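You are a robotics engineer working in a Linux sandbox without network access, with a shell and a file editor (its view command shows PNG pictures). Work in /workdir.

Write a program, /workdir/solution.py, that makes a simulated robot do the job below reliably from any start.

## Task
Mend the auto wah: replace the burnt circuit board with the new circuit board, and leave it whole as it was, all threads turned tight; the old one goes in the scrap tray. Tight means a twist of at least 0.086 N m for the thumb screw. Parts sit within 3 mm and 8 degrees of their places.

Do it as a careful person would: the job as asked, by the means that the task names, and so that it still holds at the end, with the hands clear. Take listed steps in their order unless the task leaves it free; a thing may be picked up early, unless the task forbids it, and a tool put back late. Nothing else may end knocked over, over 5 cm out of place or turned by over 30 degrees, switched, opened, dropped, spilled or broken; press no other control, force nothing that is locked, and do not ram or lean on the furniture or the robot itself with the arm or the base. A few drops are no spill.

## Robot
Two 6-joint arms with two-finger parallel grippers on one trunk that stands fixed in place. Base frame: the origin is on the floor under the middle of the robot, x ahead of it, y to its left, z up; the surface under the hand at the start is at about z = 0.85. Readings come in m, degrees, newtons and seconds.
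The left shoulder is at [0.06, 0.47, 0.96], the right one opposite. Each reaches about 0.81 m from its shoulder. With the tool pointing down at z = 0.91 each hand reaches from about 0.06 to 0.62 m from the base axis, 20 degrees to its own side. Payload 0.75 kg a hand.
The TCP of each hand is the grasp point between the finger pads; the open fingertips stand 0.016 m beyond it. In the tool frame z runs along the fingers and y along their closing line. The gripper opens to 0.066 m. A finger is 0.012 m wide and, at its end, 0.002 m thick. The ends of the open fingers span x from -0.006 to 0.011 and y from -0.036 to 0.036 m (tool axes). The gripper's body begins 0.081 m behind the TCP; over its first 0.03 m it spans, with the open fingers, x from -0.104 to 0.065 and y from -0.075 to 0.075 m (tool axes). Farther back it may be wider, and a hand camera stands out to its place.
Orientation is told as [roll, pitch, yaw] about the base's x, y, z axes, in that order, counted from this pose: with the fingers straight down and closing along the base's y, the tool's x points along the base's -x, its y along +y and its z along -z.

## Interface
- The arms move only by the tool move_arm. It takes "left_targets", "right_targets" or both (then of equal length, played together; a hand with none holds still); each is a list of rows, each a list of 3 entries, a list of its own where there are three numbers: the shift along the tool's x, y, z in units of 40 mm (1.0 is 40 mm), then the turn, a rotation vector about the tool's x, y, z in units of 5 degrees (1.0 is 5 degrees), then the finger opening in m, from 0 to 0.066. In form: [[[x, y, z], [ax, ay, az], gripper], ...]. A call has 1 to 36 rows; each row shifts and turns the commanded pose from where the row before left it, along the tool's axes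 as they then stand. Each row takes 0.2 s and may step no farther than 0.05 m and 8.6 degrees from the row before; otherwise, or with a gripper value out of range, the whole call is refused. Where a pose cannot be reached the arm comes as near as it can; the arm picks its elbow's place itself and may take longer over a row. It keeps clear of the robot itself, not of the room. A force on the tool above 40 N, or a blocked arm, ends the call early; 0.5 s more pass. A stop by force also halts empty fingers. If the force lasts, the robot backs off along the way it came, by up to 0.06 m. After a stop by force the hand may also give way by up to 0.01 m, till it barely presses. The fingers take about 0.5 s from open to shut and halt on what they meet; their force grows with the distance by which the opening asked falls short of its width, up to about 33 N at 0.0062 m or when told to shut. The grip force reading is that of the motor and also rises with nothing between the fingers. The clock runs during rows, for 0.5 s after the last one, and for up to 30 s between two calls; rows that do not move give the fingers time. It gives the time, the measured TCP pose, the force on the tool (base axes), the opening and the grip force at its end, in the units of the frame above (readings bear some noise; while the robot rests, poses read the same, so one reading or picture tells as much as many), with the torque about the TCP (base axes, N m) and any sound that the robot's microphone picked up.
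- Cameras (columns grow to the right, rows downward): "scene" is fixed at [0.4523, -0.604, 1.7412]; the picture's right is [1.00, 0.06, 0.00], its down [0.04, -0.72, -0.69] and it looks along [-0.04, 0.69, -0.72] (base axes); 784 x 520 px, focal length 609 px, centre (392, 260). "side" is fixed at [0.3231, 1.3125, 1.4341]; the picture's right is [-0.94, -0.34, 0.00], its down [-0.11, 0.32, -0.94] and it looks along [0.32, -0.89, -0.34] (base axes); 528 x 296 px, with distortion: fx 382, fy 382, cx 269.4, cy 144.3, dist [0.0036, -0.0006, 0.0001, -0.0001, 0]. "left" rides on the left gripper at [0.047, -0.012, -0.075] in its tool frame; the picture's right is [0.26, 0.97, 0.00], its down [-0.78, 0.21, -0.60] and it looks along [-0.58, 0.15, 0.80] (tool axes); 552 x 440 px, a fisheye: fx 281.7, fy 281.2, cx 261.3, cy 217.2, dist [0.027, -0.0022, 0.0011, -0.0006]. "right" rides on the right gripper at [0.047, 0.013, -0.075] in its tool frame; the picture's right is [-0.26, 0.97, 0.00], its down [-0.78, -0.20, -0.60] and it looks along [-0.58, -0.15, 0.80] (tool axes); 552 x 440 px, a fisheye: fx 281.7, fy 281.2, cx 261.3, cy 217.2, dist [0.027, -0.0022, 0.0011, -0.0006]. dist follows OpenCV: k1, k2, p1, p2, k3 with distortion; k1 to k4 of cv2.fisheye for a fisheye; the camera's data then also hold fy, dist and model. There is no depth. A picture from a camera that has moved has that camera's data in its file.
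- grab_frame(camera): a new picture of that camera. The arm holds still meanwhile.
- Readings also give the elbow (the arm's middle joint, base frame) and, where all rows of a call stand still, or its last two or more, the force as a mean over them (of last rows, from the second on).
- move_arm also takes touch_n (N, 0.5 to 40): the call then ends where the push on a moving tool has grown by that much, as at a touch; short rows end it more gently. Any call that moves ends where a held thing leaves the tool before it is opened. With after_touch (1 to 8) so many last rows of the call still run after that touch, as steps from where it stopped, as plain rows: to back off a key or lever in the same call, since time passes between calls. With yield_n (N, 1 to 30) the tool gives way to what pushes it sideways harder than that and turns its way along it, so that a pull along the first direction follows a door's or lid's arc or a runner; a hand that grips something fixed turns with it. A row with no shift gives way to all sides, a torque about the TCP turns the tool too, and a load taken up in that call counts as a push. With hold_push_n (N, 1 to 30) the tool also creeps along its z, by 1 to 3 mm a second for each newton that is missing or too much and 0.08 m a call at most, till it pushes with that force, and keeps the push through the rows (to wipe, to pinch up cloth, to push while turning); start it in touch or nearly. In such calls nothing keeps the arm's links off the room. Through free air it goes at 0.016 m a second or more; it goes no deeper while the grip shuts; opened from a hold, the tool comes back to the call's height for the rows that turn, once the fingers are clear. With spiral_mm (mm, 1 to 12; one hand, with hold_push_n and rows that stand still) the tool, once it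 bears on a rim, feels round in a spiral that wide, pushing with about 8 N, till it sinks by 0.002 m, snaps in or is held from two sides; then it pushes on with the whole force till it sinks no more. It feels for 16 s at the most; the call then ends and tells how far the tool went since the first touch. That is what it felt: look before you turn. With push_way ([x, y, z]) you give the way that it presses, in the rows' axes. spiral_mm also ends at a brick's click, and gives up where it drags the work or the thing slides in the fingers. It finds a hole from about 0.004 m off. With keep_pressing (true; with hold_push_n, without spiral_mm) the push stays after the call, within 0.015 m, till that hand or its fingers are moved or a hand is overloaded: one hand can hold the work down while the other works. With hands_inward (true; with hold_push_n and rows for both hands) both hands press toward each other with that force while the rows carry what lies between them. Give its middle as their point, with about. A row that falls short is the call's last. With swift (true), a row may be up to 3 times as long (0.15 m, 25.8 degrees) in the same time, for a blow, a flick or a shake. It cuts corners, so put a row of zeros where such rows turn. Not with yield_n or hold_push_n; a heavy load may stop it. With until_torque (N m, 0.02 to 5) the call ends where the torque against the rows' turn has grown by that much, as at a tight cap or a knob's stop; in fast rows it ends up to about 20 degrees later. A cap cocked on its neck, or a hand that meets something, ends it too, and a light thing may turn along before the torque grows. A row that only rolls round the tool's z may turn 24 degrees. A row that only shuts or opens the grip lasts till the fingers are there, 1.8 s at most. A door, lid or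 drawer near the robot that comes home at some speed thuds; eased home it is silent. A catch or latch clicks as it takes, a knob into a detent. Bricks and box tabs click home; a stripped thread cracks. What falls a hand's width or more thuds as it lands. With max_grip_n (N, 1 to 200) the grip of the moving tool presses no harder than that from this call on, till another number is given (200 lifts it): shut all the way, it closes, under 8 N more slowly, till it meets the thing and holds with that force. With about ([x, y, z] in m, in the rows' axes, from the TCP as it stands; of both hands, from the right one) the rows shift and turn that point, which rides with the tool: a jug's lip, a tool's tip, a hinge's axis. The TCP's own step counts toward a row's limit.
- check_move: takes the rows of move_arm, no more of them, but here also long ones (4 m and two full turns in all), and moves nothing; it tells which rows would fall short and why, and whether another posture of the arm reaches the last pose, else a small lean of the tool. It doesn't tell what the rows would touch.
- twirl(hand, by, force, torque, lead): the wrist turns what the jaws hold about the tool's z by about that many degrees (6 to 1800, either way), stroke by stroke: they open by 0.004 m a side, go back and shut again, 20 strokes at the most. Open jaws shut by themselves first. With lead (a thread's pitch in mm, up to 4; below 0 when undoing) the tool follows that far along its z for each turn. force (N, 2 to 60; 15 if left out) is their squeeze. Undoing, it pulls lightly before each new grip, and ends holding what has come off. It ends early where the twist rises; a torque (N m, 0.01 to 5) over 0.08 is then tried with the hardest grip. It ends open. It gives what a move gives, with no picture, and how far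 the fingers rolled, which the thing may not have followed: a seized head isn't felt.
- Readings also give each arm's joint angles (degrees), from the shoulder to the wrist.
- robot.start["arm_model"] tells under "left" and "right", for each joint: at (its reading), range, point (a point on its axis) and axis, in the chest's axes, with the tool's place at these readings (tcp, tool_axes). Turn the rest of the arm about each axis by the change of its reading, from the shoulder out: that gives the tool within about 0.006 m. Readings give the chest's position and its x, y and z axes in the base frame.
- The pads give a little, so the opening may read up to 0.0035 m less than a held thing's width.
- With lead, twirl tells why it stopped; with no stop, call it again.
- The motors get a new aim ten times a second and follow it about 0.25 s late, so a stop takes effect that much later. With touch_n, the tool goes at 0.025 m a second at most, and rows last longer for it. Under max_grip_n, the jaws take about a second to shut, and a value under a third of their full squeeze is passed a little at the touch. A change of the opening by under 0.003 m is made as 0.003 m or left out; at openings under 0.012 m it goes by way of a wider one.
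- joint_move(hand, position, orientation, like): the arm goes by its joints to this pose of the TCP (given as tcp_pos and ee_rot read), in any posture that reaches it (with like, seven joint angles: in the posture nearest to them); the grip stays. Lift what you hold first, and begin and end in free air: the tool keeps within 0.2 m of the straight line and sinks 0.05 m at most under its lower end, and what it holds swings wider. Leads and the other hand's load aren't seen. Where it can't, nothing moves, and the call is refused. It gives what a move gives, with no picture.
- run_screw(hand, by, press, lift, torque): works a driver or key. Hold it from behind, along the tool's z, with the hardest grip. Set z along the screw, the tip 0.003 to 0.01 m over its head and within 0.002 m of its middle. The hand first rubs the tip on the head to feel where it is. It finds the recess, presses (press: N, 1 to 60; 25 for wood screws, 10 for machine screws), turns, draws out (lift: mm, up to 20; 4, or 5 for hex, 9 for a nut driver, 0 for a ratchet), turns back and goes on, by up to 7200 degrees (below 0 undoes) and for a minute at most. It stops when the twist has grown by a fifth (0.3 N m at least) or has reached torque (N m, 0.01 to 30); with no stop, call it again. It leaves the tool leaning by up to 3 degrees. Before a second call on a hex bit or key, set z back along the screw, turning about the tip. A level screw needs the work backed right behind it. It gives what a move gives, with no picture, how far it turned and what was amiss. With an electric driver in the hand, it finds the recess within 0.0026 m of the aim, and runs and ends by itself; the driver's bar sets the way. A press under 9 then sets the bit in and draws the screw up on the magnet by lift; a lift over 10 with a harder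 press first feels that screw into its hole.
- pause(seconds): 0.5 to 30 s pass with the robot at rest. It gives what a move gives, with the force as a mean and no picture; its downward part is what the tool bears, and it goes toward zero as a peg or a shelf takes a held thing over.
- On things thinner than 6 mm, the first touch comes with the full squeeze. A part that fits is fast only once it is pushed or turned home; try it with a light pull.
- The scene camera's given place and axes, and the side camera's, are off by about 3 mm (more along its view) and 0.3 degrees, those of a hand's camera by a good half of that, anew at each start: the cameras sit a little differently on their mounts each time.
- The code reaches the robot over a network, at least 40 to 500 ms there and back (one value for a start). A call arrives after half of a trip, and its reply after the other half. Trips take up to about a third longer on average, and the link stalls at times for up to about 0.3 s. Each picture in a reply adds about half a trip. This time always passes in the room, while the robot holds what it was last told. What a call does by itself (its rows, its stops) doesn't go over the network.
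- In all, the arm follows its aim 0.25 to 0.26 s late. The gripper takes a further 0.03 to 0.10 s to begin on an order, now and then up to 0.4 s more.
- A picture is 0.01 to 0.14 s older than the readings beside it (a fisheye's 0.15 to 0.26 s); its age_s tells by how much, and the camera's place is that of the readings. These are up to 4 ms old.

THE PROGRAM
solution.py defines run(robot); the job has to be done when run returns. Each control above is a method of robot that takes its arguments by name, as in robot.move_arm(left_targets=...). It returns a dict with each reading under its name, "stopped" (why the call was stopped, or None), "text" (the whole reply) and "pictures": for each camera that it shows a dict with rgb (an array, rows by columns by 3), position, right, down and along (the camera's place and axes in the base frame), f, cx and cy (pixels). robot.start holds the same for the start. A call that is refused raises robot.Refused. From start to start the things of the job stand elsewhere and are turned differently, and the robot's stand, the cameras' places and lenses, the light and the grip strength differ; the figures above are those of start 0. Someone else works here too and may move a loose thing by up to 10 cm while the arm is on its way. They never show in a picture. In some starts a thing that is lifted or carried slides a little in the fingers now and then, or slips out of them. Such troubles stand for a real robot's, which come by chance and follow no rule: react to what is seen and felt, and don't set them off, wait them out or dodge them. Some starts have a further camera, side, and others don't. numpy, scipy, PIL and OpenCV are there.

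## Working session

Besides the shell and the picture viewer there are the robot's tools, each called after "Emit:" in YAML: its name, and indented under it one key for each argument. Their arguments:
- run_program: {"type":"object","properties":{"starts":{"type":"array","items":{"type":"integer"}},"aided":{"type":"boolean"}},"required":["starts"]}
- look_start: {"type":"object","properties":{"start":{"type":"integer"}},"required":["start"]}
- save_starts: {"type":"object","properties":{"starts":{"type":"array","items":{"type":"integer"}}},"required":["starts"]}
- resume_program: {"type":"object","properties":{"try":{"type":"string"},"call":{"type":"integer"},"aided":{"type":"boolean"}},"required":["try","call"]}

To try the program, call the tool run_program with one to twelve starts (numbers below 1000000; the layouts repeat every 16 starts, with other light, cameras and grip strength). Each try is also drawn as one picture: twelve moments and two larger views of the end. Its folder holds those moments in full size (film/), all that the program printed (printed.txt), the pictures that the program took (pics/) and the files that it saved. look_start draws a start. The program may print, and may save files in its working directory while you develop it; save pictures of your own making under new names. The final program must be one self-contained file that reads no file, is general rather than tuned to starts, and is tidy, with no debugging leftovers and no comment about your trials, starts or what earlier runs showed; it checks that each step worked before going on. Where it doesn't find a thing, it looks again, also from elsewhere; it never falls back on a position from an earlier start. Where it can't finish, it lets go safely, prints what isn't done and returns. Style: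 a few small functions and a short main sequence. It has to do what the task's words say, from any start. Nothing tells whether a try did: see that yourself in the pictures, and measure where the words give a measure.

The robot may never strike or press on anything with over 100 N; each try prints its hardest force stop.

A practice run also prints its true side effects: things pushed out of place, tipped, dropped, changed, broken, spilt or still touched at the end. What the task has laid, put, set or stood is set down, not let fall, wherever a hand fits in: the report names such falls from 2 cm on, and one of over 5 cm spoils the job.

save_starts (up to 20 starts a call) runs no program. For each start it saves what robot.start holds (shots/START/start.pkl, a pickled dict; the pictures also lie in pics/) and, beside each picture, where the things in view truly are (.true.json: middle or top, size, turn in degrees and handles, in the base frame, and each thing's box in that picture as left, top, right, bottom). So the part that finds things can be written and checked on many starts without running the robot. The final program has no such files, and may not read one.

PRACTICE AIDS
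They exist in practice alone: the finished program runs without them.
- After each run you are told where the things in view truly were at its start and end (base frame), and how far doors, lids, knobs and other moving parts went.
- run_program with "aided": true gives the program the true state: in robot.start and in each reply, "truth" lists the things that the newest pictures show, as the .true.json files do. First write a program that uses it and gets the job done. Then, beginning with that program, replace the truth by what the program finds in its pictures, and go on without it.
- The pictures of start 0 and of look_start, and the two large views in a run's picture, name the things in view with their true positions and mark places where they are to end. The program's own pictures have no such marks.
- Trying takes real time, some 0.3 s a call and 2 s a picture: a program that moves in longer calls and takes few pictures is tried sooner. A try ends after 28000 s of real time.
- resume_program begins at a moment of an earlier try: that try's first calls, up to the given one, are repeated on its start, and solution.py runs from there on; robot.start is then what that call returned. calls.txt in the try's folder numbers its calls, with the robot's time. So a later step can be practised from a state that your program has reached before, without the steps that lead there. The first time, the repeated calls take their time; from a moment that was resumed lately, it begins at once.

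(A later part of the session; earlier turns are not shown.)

View /workdir/dev/c.png

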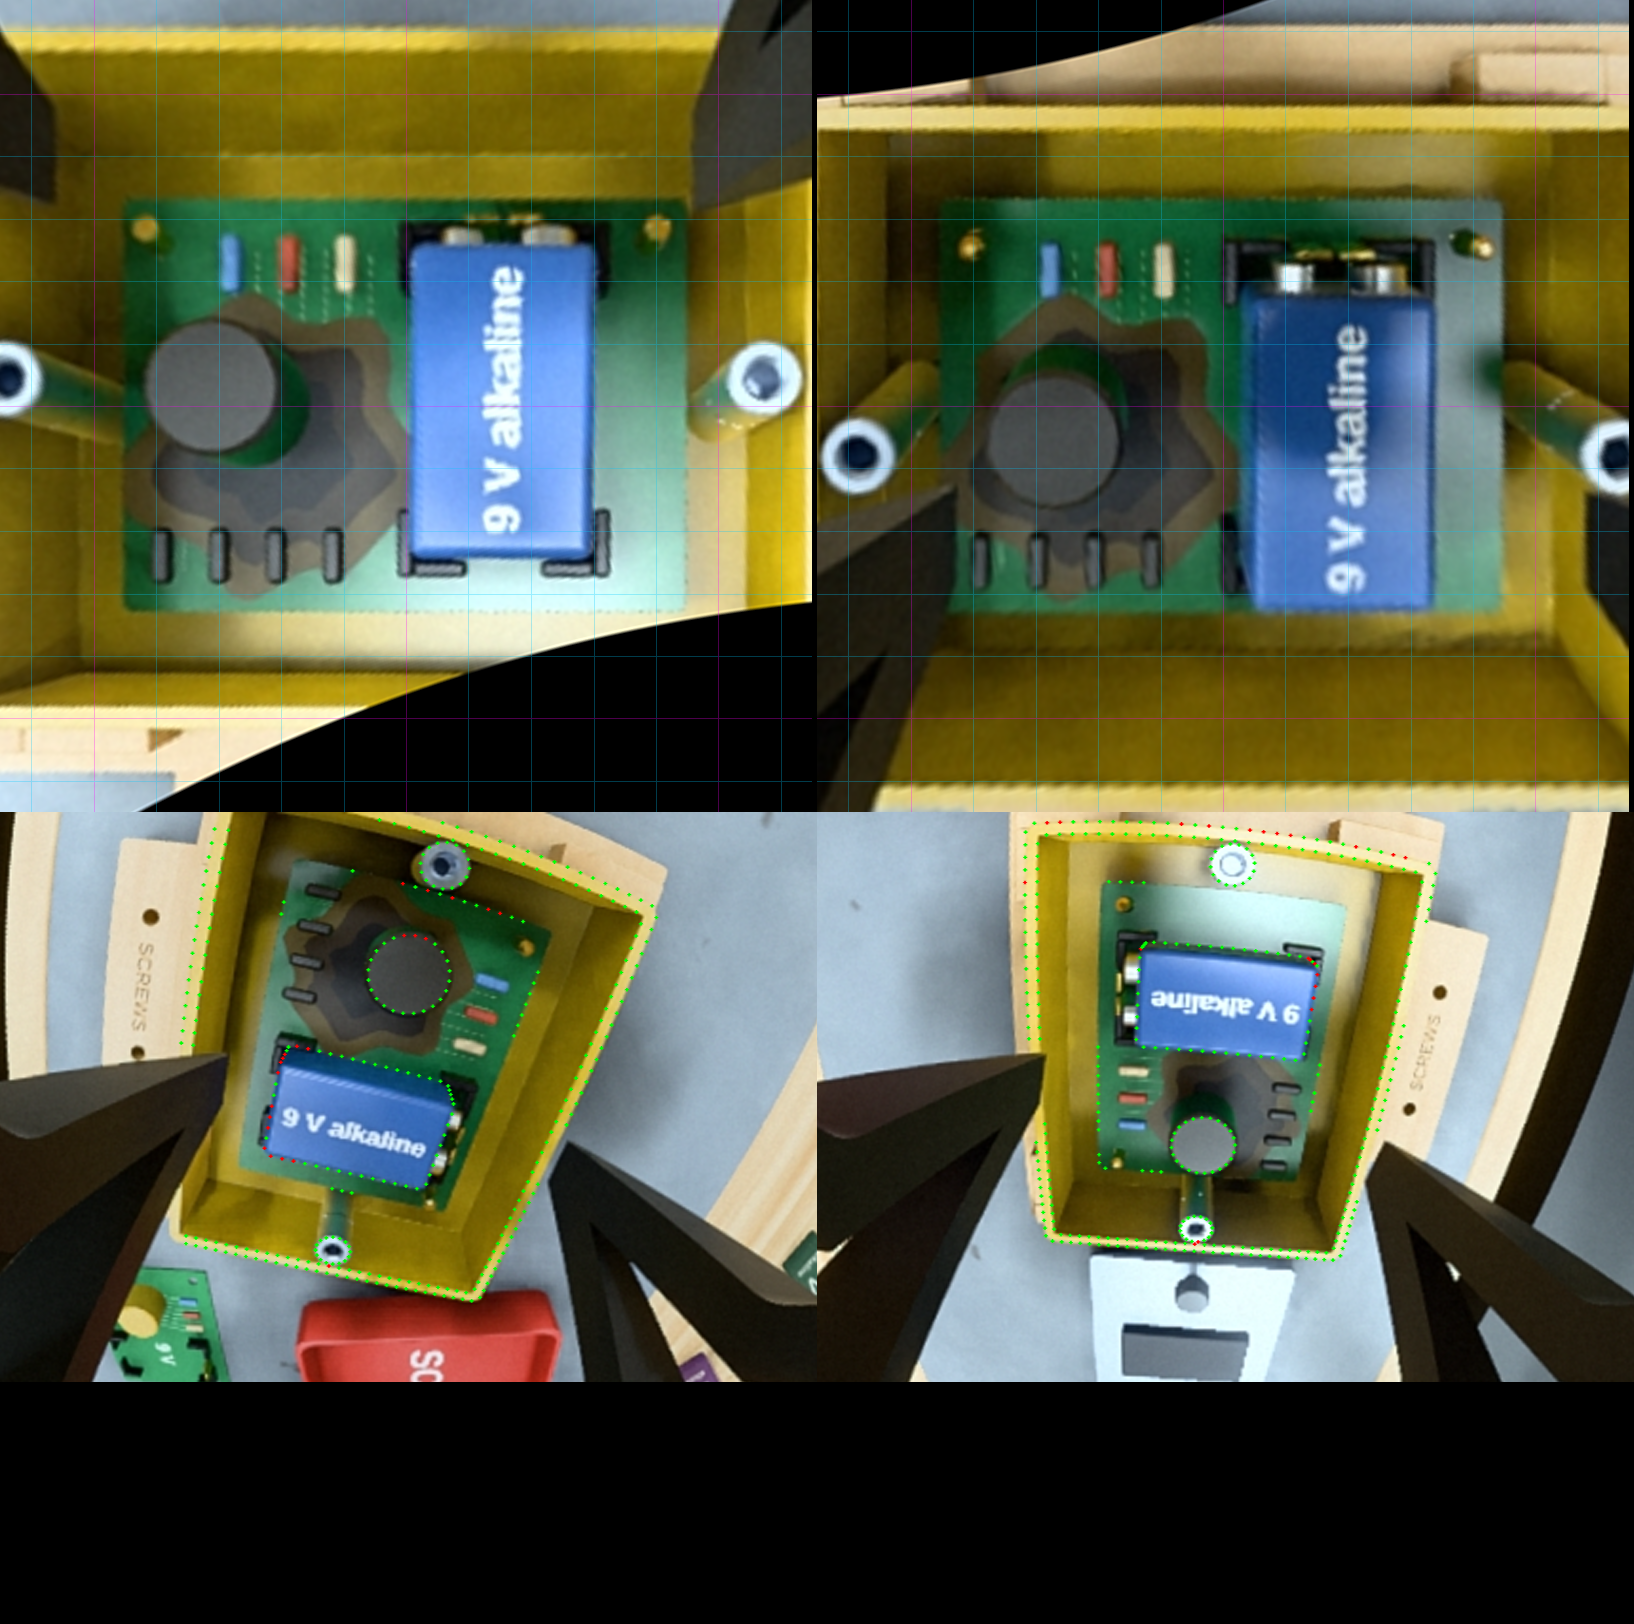

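```bash
cd /workdir && ls && cat mk.sh && cat src/a_core.py
```

```text
__pycache__
dev
mk.sh
pics
runs
shots
solution.py
src
start0
#!/bin/bash
# mk.sh <extra dev file>
cd /workdir; cat src/[a-y]_*.py src/z_dev.py "$@" > solution.py; python3 -m py_compile solution.py
"""Replace the burnt circuit board of the auto wah."""
import cv2
import numpy as np
from scipy.spatial.transform import Rotation

MM = 0.001
DEG = np.pi / 180
TIP = 0.016                                  # fingertips beyond the TCP
WIDE = 0.066                                 # fingers fully open
POINT_DOWN = np.diag([-1.0, 1.0, -1.0])


class Trouble(Exception):
    """A step could not be done."""


# ---------------------------------------------------------------- poses (4 x 4 matrices)

def pose(place=(0, 0, 0), turn=np.eye(3)):
    matrix = np.eye(4)
    matrix[:3, :3], matrix[:3, 3] = turn, place
    return matrix


def spin(vector):
    return cv2.Rodrigues(np.asarray(vector, float))[0]


def flat(x, y, z, yaw=0.0):
    return pose((x, y, z), spin((0, 0, yaw)))


def yaw_of(frame):
    return np.arctan2(frame[1, 0], frame[0, 0])


def wrap(angle):
    return (angle + np.pi) % (2 * np.pi) - np.pi


def unit(vectors):
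    return vectors / (np.linalg.norm(vectors, axis=-1, keepdims=True) + 1e-12)


def carry(frame, points):
    return np.asarray(points) @ frame[:3, :3].T + frame[:3, 3]


def nudged(frame, step):
    """The frame shifted by step[:3] and turned about its own origin by step[3:], in outer axes."""
    return pose(frame[:3, 3] + step[:3], spin(step[3:]) @ frame[:3, :3])


def step_to(goal, frame):
    """The step that nudges frame onto goal."""
    turn = Rotation.from_matrix(goal[:3, :3] @ frame[:3, :3].T).as_rotvec()
    return np.r_[goal[:3, 3] - frame[:3, 3], turn]


def raised(frame, height):
    return pose(frame[:3, 3] + (0, 0, height), frame[:3, :3])


inv = np.linalg.inv
norm = np.linalg.norm


# ---------------------------------------------------------------- cameras

class Picture:
    """One picture with its lens model."""

    def __init__(self, data):
        self.rgb = cv2.GaussianBlur(data["rgb"].astype(np.float32), (0, 0), 0.7)
        self.focal = np.array([data["f"], data.get("fy", data["f"])])
        self.centre = np.array([data["cx"], data["cy"]])
        self.fisheye = data["dist"] if data.get("model") == "fisheye" else None
        u, _, v = np.linalg.svd(np.array([data["right"], data["down"], data["along"]]).T)
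        self.frame = pose(data["position"], u @ v)
        self.hidden = np.zeros(self.rgb.shape[:2], bool)

    def pixels(self, points):
        """Pixels of points given in the camera's axes."""
        if self.fisheye is None:
            return self.centre + self.focal * points[..., :2] / np.maximum(points[..., 2:], 1e-3)
        radius = np.hypot(points[..., 0], points[..., 1]) + 1e-12
        angle = np.arctan2(radius, points[..., 2])
        bent = angle * np.polyval([*self.fisheye[::-1], 1], np.minimum(angle, 1.4) ** 2)
        return self.centre + self.focal * points[..., :2] * (bent / radius)[..., None]

    def shows(self, uv):
        height, width = self.hidden.shape
        inside = ((uv > 3) & (uv < (width - 4, height - 4))).all(-1)
        if self.fisheye is not None:
            inside &= norm(uv - self.centre, axis=-1) < 1.04 * self.focal[0]
        at = np.clip(np.rint(uv), 0, (width - 1, height - 1)).astype(int)
        return inside & ~self.hidden[at[..., 1], at[..., 0]]

    def sample(self, uv):
        """Colours at a 2-D array of pixels."""
        uv = uv.astype(np.float32)
        return cv2.remap(self.rgb, uv[..., 0], uv[..., 1], cv2.INTER_LINEAR, borderMode=cv2.BORDER_REPLICATE)


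# How much a colour looks like each kind of surface; "any" takes every change of colour for an edge.
LIKENESS = {
    "dark": lambda c: -c.max(-1),
    "finger": lambda c: -np.minimum(c.max(-1), 150),
    "green": lambda c: 1.5 * (c[..., 1] - c[..., 0]),
    "yellow": lambda c: c[..., 0] - c[..., 2],
    "red": lambda c: c[..., 0] - c[..., 1],
}


def contrast(kind, inner, outer):
    return norm(inner - outer, axis=-1) if kind == "any" else LIKENESS[kind](inner) - LIKENESS[kind](outer)


def find_edges(picture, kind, uv, normals, reach):
    """Offsets along the outward normals of the best edges, and their contrast."""
    along = np.arange(-reach - 1.5, reach + 1.6, 0.5)
    colours = picture.sample(uv[:, None] + along[:, None] * normals[:, None])
    along = along[2:-2]
    rise = contrast(kind, colours[:, :-4], colours[:, 4:])
    best = 1 + np.argmax((rise * np.exp(-0.35 * (along / reach) ** 2))[:, 1:-1], axis=1)
    before, peak, after = (rise[np.arange(len(uv)), best + k] for k in (-1, 0, 1))
    between = 0.5 * (before - after) / np.minimum(before - 2 * peak + after, -1e-6)
    return along[best] + 0.5 * np.clip(between, -1, 1), peak


def robust_fit(misses, x, scale, rounds=4):
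    """Gauss-Newton on pixel misses with a Cauchy loss; x is in units of its own prior spread."""
    for _ in range(rounds):
        miss = misses(x)
        slope = np.array([(misses(x + 1e-3 * e) - miss) / 1e-3 for e in np.eye(len(x))]).T
        weight = 1 / (1 + (miss / scale) ** 2) / max(scale, 1.0) ** 2
        x = x - np.linalg.solve(slope.T @ (slope * weight[:, None]) + np.eye(len(x)), slope.T @ (weight * miss) + x)
    return x


# ---------------------------------------------------------------- shapes

def box(x0, x1, y0, y1, z0, z1):
    return np.array([(x, y, z) for x in (x0, x1) for y in (y0, y1) for z in {z0, z1}]) * MM


def drum(x, y, z0, z1, radius, sides=28):
    angles = np.arange(sides) * 2 * np.pi / sides
    return np.array([(x + radius * np.cos(a), y + radius * np.sin(a), z) for a in angles for z in {z0, z1}]) * MM


def outline(body, eye, spacing=3 * MM, trim=2 * MM):
    """Points on the outline of a convex body seen from eye, and the outline's direction there."""
    rays = body - eye
    axis = unit(rays.mean(0))
    across = unit(np.cross(axis, (0.3, 0.9, 0.1)))
    seen = np.c_[rays @ across, rays @ np.cross(axis, across)] / np.maximum(rays @ axis, 1e-3)[:, None]
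    ring = body[cv2.convexHull((seen * 1000).astype(np.float32), returnPoints=False).ravel()]
    points, ways = [], []
    for a, b in zip(ring, np.roll(ring, -1, 0)):
        length = norm(b - a)
        count = int((length - 2 * trim) / spacing) + 1
        parts = np.linspace(trim / length, 1 - trim / length, count) if count > 1 else [0.5]
        points += [a + (b - a) * part for part in parts]
        ways += [(b - a) / length] * len(parts)
    return np.array(points), np.array(ways)


def behind(points, eye, solid):
    """Which points the bounding box of a solid hides from eye."""
    rays = points - eye + 1e-12
    ends = np.array([(solid.min(0) + 0.3 * MM - eye) / rays, (solid.max(0) - 0.3 * MM - eye) / rays])
    enter, leave = ends.min(0).max(1), ends.max(0).min(1)
    return (enter < leave) & (enter < 0.995) & (leave > 0)


def finger_rim(gap, side):
    """The corners of a finger's outline, in the tool frame."""
    corners = np.array([(15.8, 17.1, -20), (8.4, 1.7, 16), (8.4, 0.1, 16), (-1.2, 0.1, 16), (-17.8, 4.8, -30)]) * MM
    return (corners + (0, gap / 2, 0)) * (1, side, 1)


def finger_mask(picture, mount, gap):
    mask = np.zeros(picture.hidden.shape, np.uint8)
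    roots = np.array([(22, 30, -50), (22, 6, -50), (-28, 7, -58), (-28, 30, -58)]) * MM
    for side in (-1, 1):
        blade, hub = ((part + (0, gap / 2, 0)) * (1, side, 1) for part in (roots, box(0, 25.5, 3, 32, -70, -36)))
        for body in (np.vstack([finger_rim(gap, side), blade]), hub):
            points = np.linspace(body[:, None], body[None], 7).reshape(-1, 3)
            uv = picture.pixels(carry(inv(mount), points))
            cv2.fillConvexPoly(mask, cv2.convexHull(np.rint(uv).astype(np.int32)), 1)
    return cv2.dilate(mask, np.ones((9, 9), np.uint8)) > 0


def image_normals(picture, to_camera, points, ways):
    uv = picture.pixels(carry(to_camera, points))
    along = unit(picture.pixels(carry(to_camera, points + 0.1 * MM * ways)) - uv)
    return uv, np.c_[along[:, 1], -along[:, 0]]


def best_shift(picture, groups, span):
    """The shift in pixels that lays outline points, given as (kind, uv, normals), on the clearest edges."""
    steps = np.arange(-span, span + 1, 2.0)
    shifts = np.stack(np.meshgrid(steps, steps), -1).reshape(-1, 2)
    score = -2e-4 * norm(shifts, axis=1) ** 2
    for kind, uv, normals in groups:
        at = uv + shifts[:, None]
        rise = contrast(kind, picture.sample(at - 2.5 * normals), picture.sample(at + 2.5 * normals))
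        score += (np.clip(rise / 60, -0.5, 1) * picture.shows(at)).sum(1) * (0.3 if kind == "any" else 1)
    return shifts[np.argmax(score)]


def calibrate_mount(picture, mount, gap):
    """The camera's true place on the hand, from the outline of the open fingers; and how well it fits."""
    points, ways = [], []
    for side in (-1, 1):
        rim = finger_rim(gap, side)
        for k, first, last, count in ((0, 0.25, 0.95, 12), (2, 0.15, 0.85, 8), (3, 0.04, 0.8, 14)):
            points += list(rim[k] + np.linspace(first, last, count)[:, None] * (rim[k + 1] - rim[k]))
            ways += [-side * unit(rim[k + 1] - rim[k])] * count
    points, ways = np.array(points), np.array(ways)
    spread = np.array([3 * MM] * 3 + [0.2 * DEG] * 3)
    x = np.zeros(6)
    uv, normals = image_normals(picture, inv(mount), points, ways)
    near_tip = points[:, 2] > 4 * MM
    shift = best_shift(picture, [("finger", uv[near_tip], normals[near_tip])], 24)
    for reach in (8, 5, 3, 2):
        uv, normals = image_normals(picture, inv(nudged(mount, x * spread)), points, ways)
        offsets, strength = find_edges(picture, "finger", uv + shift, normals, reach)
        found, shift = uv + shift + offsets[:, None] * normals, 0

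        def misses(x):
            at = picture.pixels(carry(inv(nudged(mount, x * spread)), points))
            return ((at - found) * normals).sum(1) * (strength > 15)
        x = robust_fit(misses, x, max(0.6, reach / 4))
    return nudged(mount, x * spread), np.mean((abs(misses(x)) < 1) & (strength > 15))
```

```bash
cd /workdir && cat src/b_track.py src/c_hand.py src/z_dev.py
```

```text
# ---------------------------------------------------------------- tracking things by their outlines

def spread(xy, z, tilt, yaw):
    return np.array([xy * MM, xy * MM, z * MM, tilt * DEG, tilt * DEG, yaw * DEG])


FIXED = spread(0, 0, 0, 0)


class Thing:
    """A rigid thing: convex parts (kind of surface, corners), solids that hide others, and its pose."""

    def __init__(self, name, parts, solids, frame=None):
        self.name, self.parts, self.solids, self.frame = name, parts, solids, frame
        self.hand = None        # the hand that holds it; frame is then given in that tool's axes
        self.match = 0.0        # share of its outline that the last picture confirmed

    def world(self, tool=None):
        if self.hand is None:
            return self.frame
        return (self.hand.tool if tool is None else tool) @ self.frame


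def visible_outline(picture, camera, thing, frames):
    """Per part: kind, outline points in the thing's axes, their pixels and outward normals."""
    to_camera = inv(camera) @ frames[thing]
    eye = inv(to_camera)[:3, 3]
    for kind, body in thing.parts:
        if carry(to_camera, body)[:, 2].min() < 0.01:
            continue
        points, ways = outline(body, eye)
        uv, normals = image_normals(picture, to_camera, points, ways)
        seen = picture.shows(uv)
        for other, frame in frames.items():
            into = inv(frame) @ frames[thing]
            for solid in other.solids:
                if solid is not body:
                    seen &= ~behind(carry(into, points), carry(into, eye), solid)
        if seen.any():
            yield kind, points[seen], uv[seen], normals[seen]


def track(picture, tool, mount, tool_spread, spreads, search=0, others=()):
    """Fit the tool's pose and the things' poses to a picture; spreads tell how unsure each is.

    Returns the tool's pose and the things' frames, and sets each thing's match."""
    things = list(spreads)
    scale = np.concatenate([tool_spread, *spreads.values(), [0.4]])
    free = scale > 0

    def state(x):
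        steps = np.zeros(len(scale))
        steps[free] = x * scale[free]
        moved = nudged(tool, steps[:6])
        own = {t: t.frame @ nudged(np.eye(4), steps[6 * k + 6:6 * k + 12]) for k, t in enumerate(things)}
        return moved, own, {t: f if t.hand is None else moved @ f for t, f in own.items()}, steps[-1]

    def misses(x):
        moved, _, frames, bloom = state(x)
        to_camera = inv(moved @ mount)
        return np.concatenate([
            (((picture.pixels(carry(to_camera @ frames[thing], points)) - found) * normals).sum(1) - bloom * dark) * ok
            for thing, points, found, normals, dark, ok in edges] + [[0.0]])

    x = np.zeros(free.sum())
    for reach in (7, 5, 3, 2, 2):
        moved, _, frames, _ = state(x)
        frames.update({t: t.world(moved) for t in others})
        groups = [(t, *g) for t in things for g in visible_outline(picture, moved @ mount, t, frames)]
        loose = [(kind, uv, normals) for t, kind, _, uv, normals in groups if t.hand is None]
        shift = best_shift(picture, loose, search) if search and loose else 0
        edges, search = [], 0
        for thing, kind, points, uv, normals in groups:
            uv = uv + shift * (thing.hand is None)
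            offsets, strength = find_edges(picture, kind, uv, normals, reach)
            ok = (strength > (12 if kind == "any" else 16)) & (reach < 5 or kind != "any" or len(loose) < 3)
            edges.append((thing, points, uv + offsets[:, None] * normals, normals, kind == "dark", ok))
        x = robust_fit(misses, x, max(0.6, reach / 4), rounds=3)
    close = np.split(abs(misses(x)) < 1, np.cumsum([len(e[1]) for e in edges]))
    for thing in things:
        hits = [c & e[5] for c, e in zip(close, edges) if e[0] is thing]
        thing.match = np.concatenate(hits).sum() / max(sum(map(len, hits)), 10) if hits else 0.0
    debug_fit(picture, edges, close)  # DEV
    return state(x)[:2]


# ---------------------------------------------------------------- the hands

PLAY = np.array([0.23, 0.80, 0.47, 0.25, 0.22, 0.23]) * DEG     # how far each joint trails its aim


class Hand:
    """One arm. Poses given to it are true poses; error holds what the readings are off by."""

    def __init__(self, robot, side):
        self.robot, self.side = robot, side
        self.model = robot.start["arm_model"][side]
        self.shoulder = np.add(self.model["point"][1], robot.start["chest position"])
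        self.error = np.zeros(6)
        self.sag = np.array([0, -0.3, 0, 0, 0, 0]) * DEG
        self.note(robot.start)
        self.aim, self.opening = self.read, self.gap
        self.mount = inv(self.read) @ Picture(robot.start["pictures"][side]).frame

    def note(self, reply):
        self.reply = reply
        turn = Rotation.from_euler("xyz", reply[self.side + "_ee_rot"], degrees=True).as_matrix()
        self.read = pose(reply[self.side + "_tcp_pos"], turn @ POINT_DOWN)
        self.gap = reply[self.side + "_finger_gap"]
        self.joints = np.array(reply[self.side + "_joint angles"]) * DEG

    @property
    def tool(self):
        return nudged(self.read, self.error)

    def jacobian(self):
        frame, axes, points = np.eye(4), [], []
        for axis, point, at, angle in zip(self.model["axis"], self.model["point"], self.model["at"], self.joints):
            if any(axis):
                axes.append(frame[:3, :3] @ axis)
                points.append(carry(frame, point))
                frame = frame @ pose(point, spin(np.multiply(axis, angle - at * DEG))) @ pose(np.negative(point))
        return np.c_[np.cross(axes, carry(frame, self.model["tcp"]) - np.array(points)), axes].T

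    def send(self, aims, **options):
        """One call of move_arm through these aims."""
        rows, last = [], self.aim
        for aim in aims:
            step = step_to(aim, last)
            rows.append([list(step[:3] @ last[:3, :3] / 0.04), list(step[3:] @ last[:3, :3] / (5 * DEG)), self.opening])
            last = aim
        self.note(self.robot.move_arm(**{self.side + "_targets": rows}, **options))
        self.aim = self.read if self.reply["stopped"] else last
        debug_reply(self, "send")  # DEV

    def line(self, aim, pace):
        step = step_to(aim, self.aim)
        count = int(max(norm(step[:3]) / pace, norm(step[3:]) / (8 * DEG))) + 1
        return [nudged(self.aim, step * (k + 1) / count) for k in range(count)]

    def shift(self, goal, pace=0.02, still=0.06 * DEG):
        """Move straight to a pose, leading each joint by its play."""
        wanted = nudged(goal, -self.error)
        before, slope = self.read, self.jacobian()
        turns = np.linalg.solve(slope, step_to(wanted, before))
        moving = abs(turns) > still
        lead = slope @ (self.sag + PLAY * np.sign(turns) * moving - turns * ~moving)
        aims = self.line(nudged(wanted, lead), pace)
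        for first in range(0, len(aims), 36):
            self.send(aims[first:first + 36])
            if self.reply["stopped"]:
                raise Trouble(f"the {self.side} hand was stopped: {self.reply['stopped']}")
        slope = self.jacobian()
        lag, went = np.linalg.solve(slope, np.c_[step_to(self.aim, self.read), step_to(self.read, before)]).T
        slid = (abs(went) > 0.12 * DEG) & (went * turns > 0) & (abs(turns) < 15 * DEG)
        self.sag += 0.5 * slid * (lag - PLAY * np.sign(went) - self.sag)
        self.sag = np.clip(self.sag, lag - PLAY, lag + PLAY)

    def settle(self, goal, xy=0.5 * MM, z=1 * MM, tries=10):
        """Bring the tool to a pose within these margins; tells whether it got there."""
        for _ in range(tries):
            self.shift(goal)
            miss = step_to(goal, self.tool)
            debug_print("   miss", (miss / ([MM] * 3 + [DEG] * 3)).round(1))  # DEV
            if norm(miss[:2]) < xy and abs(miss[2]) < z and norm(miss[3:]) < 0.8 * DEG:
                return True
        return False

    def grip(self, opening, **options):
        self.opening = opening
        self.send([self.aim] * 4, **options)

    def picture(self):
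        self.note(self.robot.pause(seconds=0.5))
        picture = Picture(self.robot.grab_frame(camera=self.side)["pictures"][self.side])
        return picture

    def look(self, spreads, tool_spread=spread(2, 2, 1, 1), search=0, others=()):
        """Take a picture and correct the poses of the hand and of the things by it."""
        picture = self.picture()
        picture.hidden = finger_mask(picture, self.mount, self.gap)
        debug_shot(self, picture, spreads)  # DEV
        tool, frames = track(picture, self.tool, self.mount, tool_spread, spreads, search, others)
        self.error = step_to(tool, self.read)
        for thing, frame in frames.items():
            thing.frame = frame
        debug_print("   look", self.side, (self.error / ([MM] * 3 + [DEG] * 3)).round(1), [(t.name, round(float(t.match), 2)) for t in spreads])  # DEV


import pickle
np.set_printoptions(precision=4, suppress=True, linewidth=200)
DBG = dict(n=0, quiet=False, last=None)
_Picture_init = Picture.__init__
def _init(self, data):
    _Picture_init(self, data); self.data = data
Picture.__init__ = _init
def debug_print(*a):
    if not DBG['quiet']: print(*a)
def debug_reply(hand, tag):
    l = hand.reply; h = hand.side
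    ex = [x for x in l['text'].split('\n') if not x.startswith(('left_', 'right_', 'chest', 'clock', 'left joints', 'right joints', 'stops so far'))]
    if ex or tag != 'send':
        debug_print('#%d' % DBG.get('call', 0), tag, h, 't=%.1f' % l['clock'], 'tool', hand.tool[:3, 3], l[h + '_ee_rot'], 'F', l[h + '_wrist_force'], 'T', l[h + '_ft_torque'], 'gap', l[h + '_finger_gap'], l[h + '_grip_force'], ' | '.join(ex))
def debug_shot(hand, picture, spreads=(), tag=''):
    d = dict(pic=picture.data, cam=hand.side, tag=tag, mount=hand.mount, tool=hand.tool, readpose=hand.read, truth=hand.reply.get('truth'),
             read={k: v for k, v in hand.reply.items() if k not in ('pictures', 'truth', 'text')},
             things={t.name: (t.frame, t.hand is not None, s) for t, s in dict(spreads).items()})
    DBG['last'] = d
    pickle.dump(d, open('shot%02d.pkl' % DBG['n'], 'wb')); debug_print('   shot', DBG['n'], '#%d' % DBG.get('call', 0), tag, 't=%.1f' % hand.reply['clock']); DBG['n'] += 1
def debug_fit(picture, edges, close):
    picture.fit = [(e[2], e[5], c) for e, c in zip(edges, close)]
    if DBG['last'] is not None and DBG['last']['pic'] is picture.data:
        DBG['last']['fit'] = picture.fit
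        pickle.dump(DBG['last'], open('shot%02d.pkl' % (DBG['n'] - 1), 'wb'))
def snap(hand, tag=''):
    debug_shot(hand, hand.picture(), tag=tag)
def truth(reply, name):
    return [t for t in reply['truth'] if t['name'] == name]
def tell(hand, *names):
    r = hand.robot.grab_frame(camera='scene')
    for t in r['truth']:
        if any(n in t['name'] for n in names) and 'centre' in t: debug_print('   TRUE', t['name'], t['centre'], t['size'], t['yaw'], t['tilt'], t['foot_top_z'])
import os, copy
RESUME = None   # (run folder, call)
def _pack(r):
    r = dict(r)
    if r.get('pictures'):
        r['pictures'] = {c: {**p, 'rgb': cv2.imencode('.png', p['rgb'])[1]} for c, p in r['pictures'].items()}
    return r
def _unpack(r):
    r = dict(r)
    if r.get('pictures'):
        r['pictures'] = {c: {**p, 'rgb': cv2.imdecode(p['rgb'], 1)} for c, p in r['pictures'].items()}
    return r
def read_log(folder):
    out = []
    with open(f'/workdir/runs/{folder}/replies.pkl', 'rb') as f:
        while True:
            try: out.append(pickle.load(f))
            except EOFError: return out
class Proxy:
    def __init__(self, robot):
        self.robot = robot; self.Refused = robot.Refused; self.n = 0; self.old = []
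        self.f = open('replies.pkl', 'wb')
        if RESUME:
            self.old = read_log(RESUME[0])[:RESUME[1] + 1]; self.start = _unpack(self.old[0][2]); DBG['quiet'] = True
        else: self.start = robot.start
        pickle.dump(('start', {}, _pack(self.start)), self.f)
    def __getattr__(self, name):
        def call(**k):
            self.n += 1; DBG['call'] = self.n
            if self.n < len(self.old):
                o = self.old[self.n]
                assert o[0] == name, (self.n, o[0], name)
                r = _unpack(o[2])
                if self.n == len(self.old) - 1: DBG['quiet'] = False; print('--- live after call', self.n)
            else: r = getattr(self.robot, name)(**k)
            pickle.dump((name, k, _pack(r)), self.f); self.f.flush()
            return r
        return call
```

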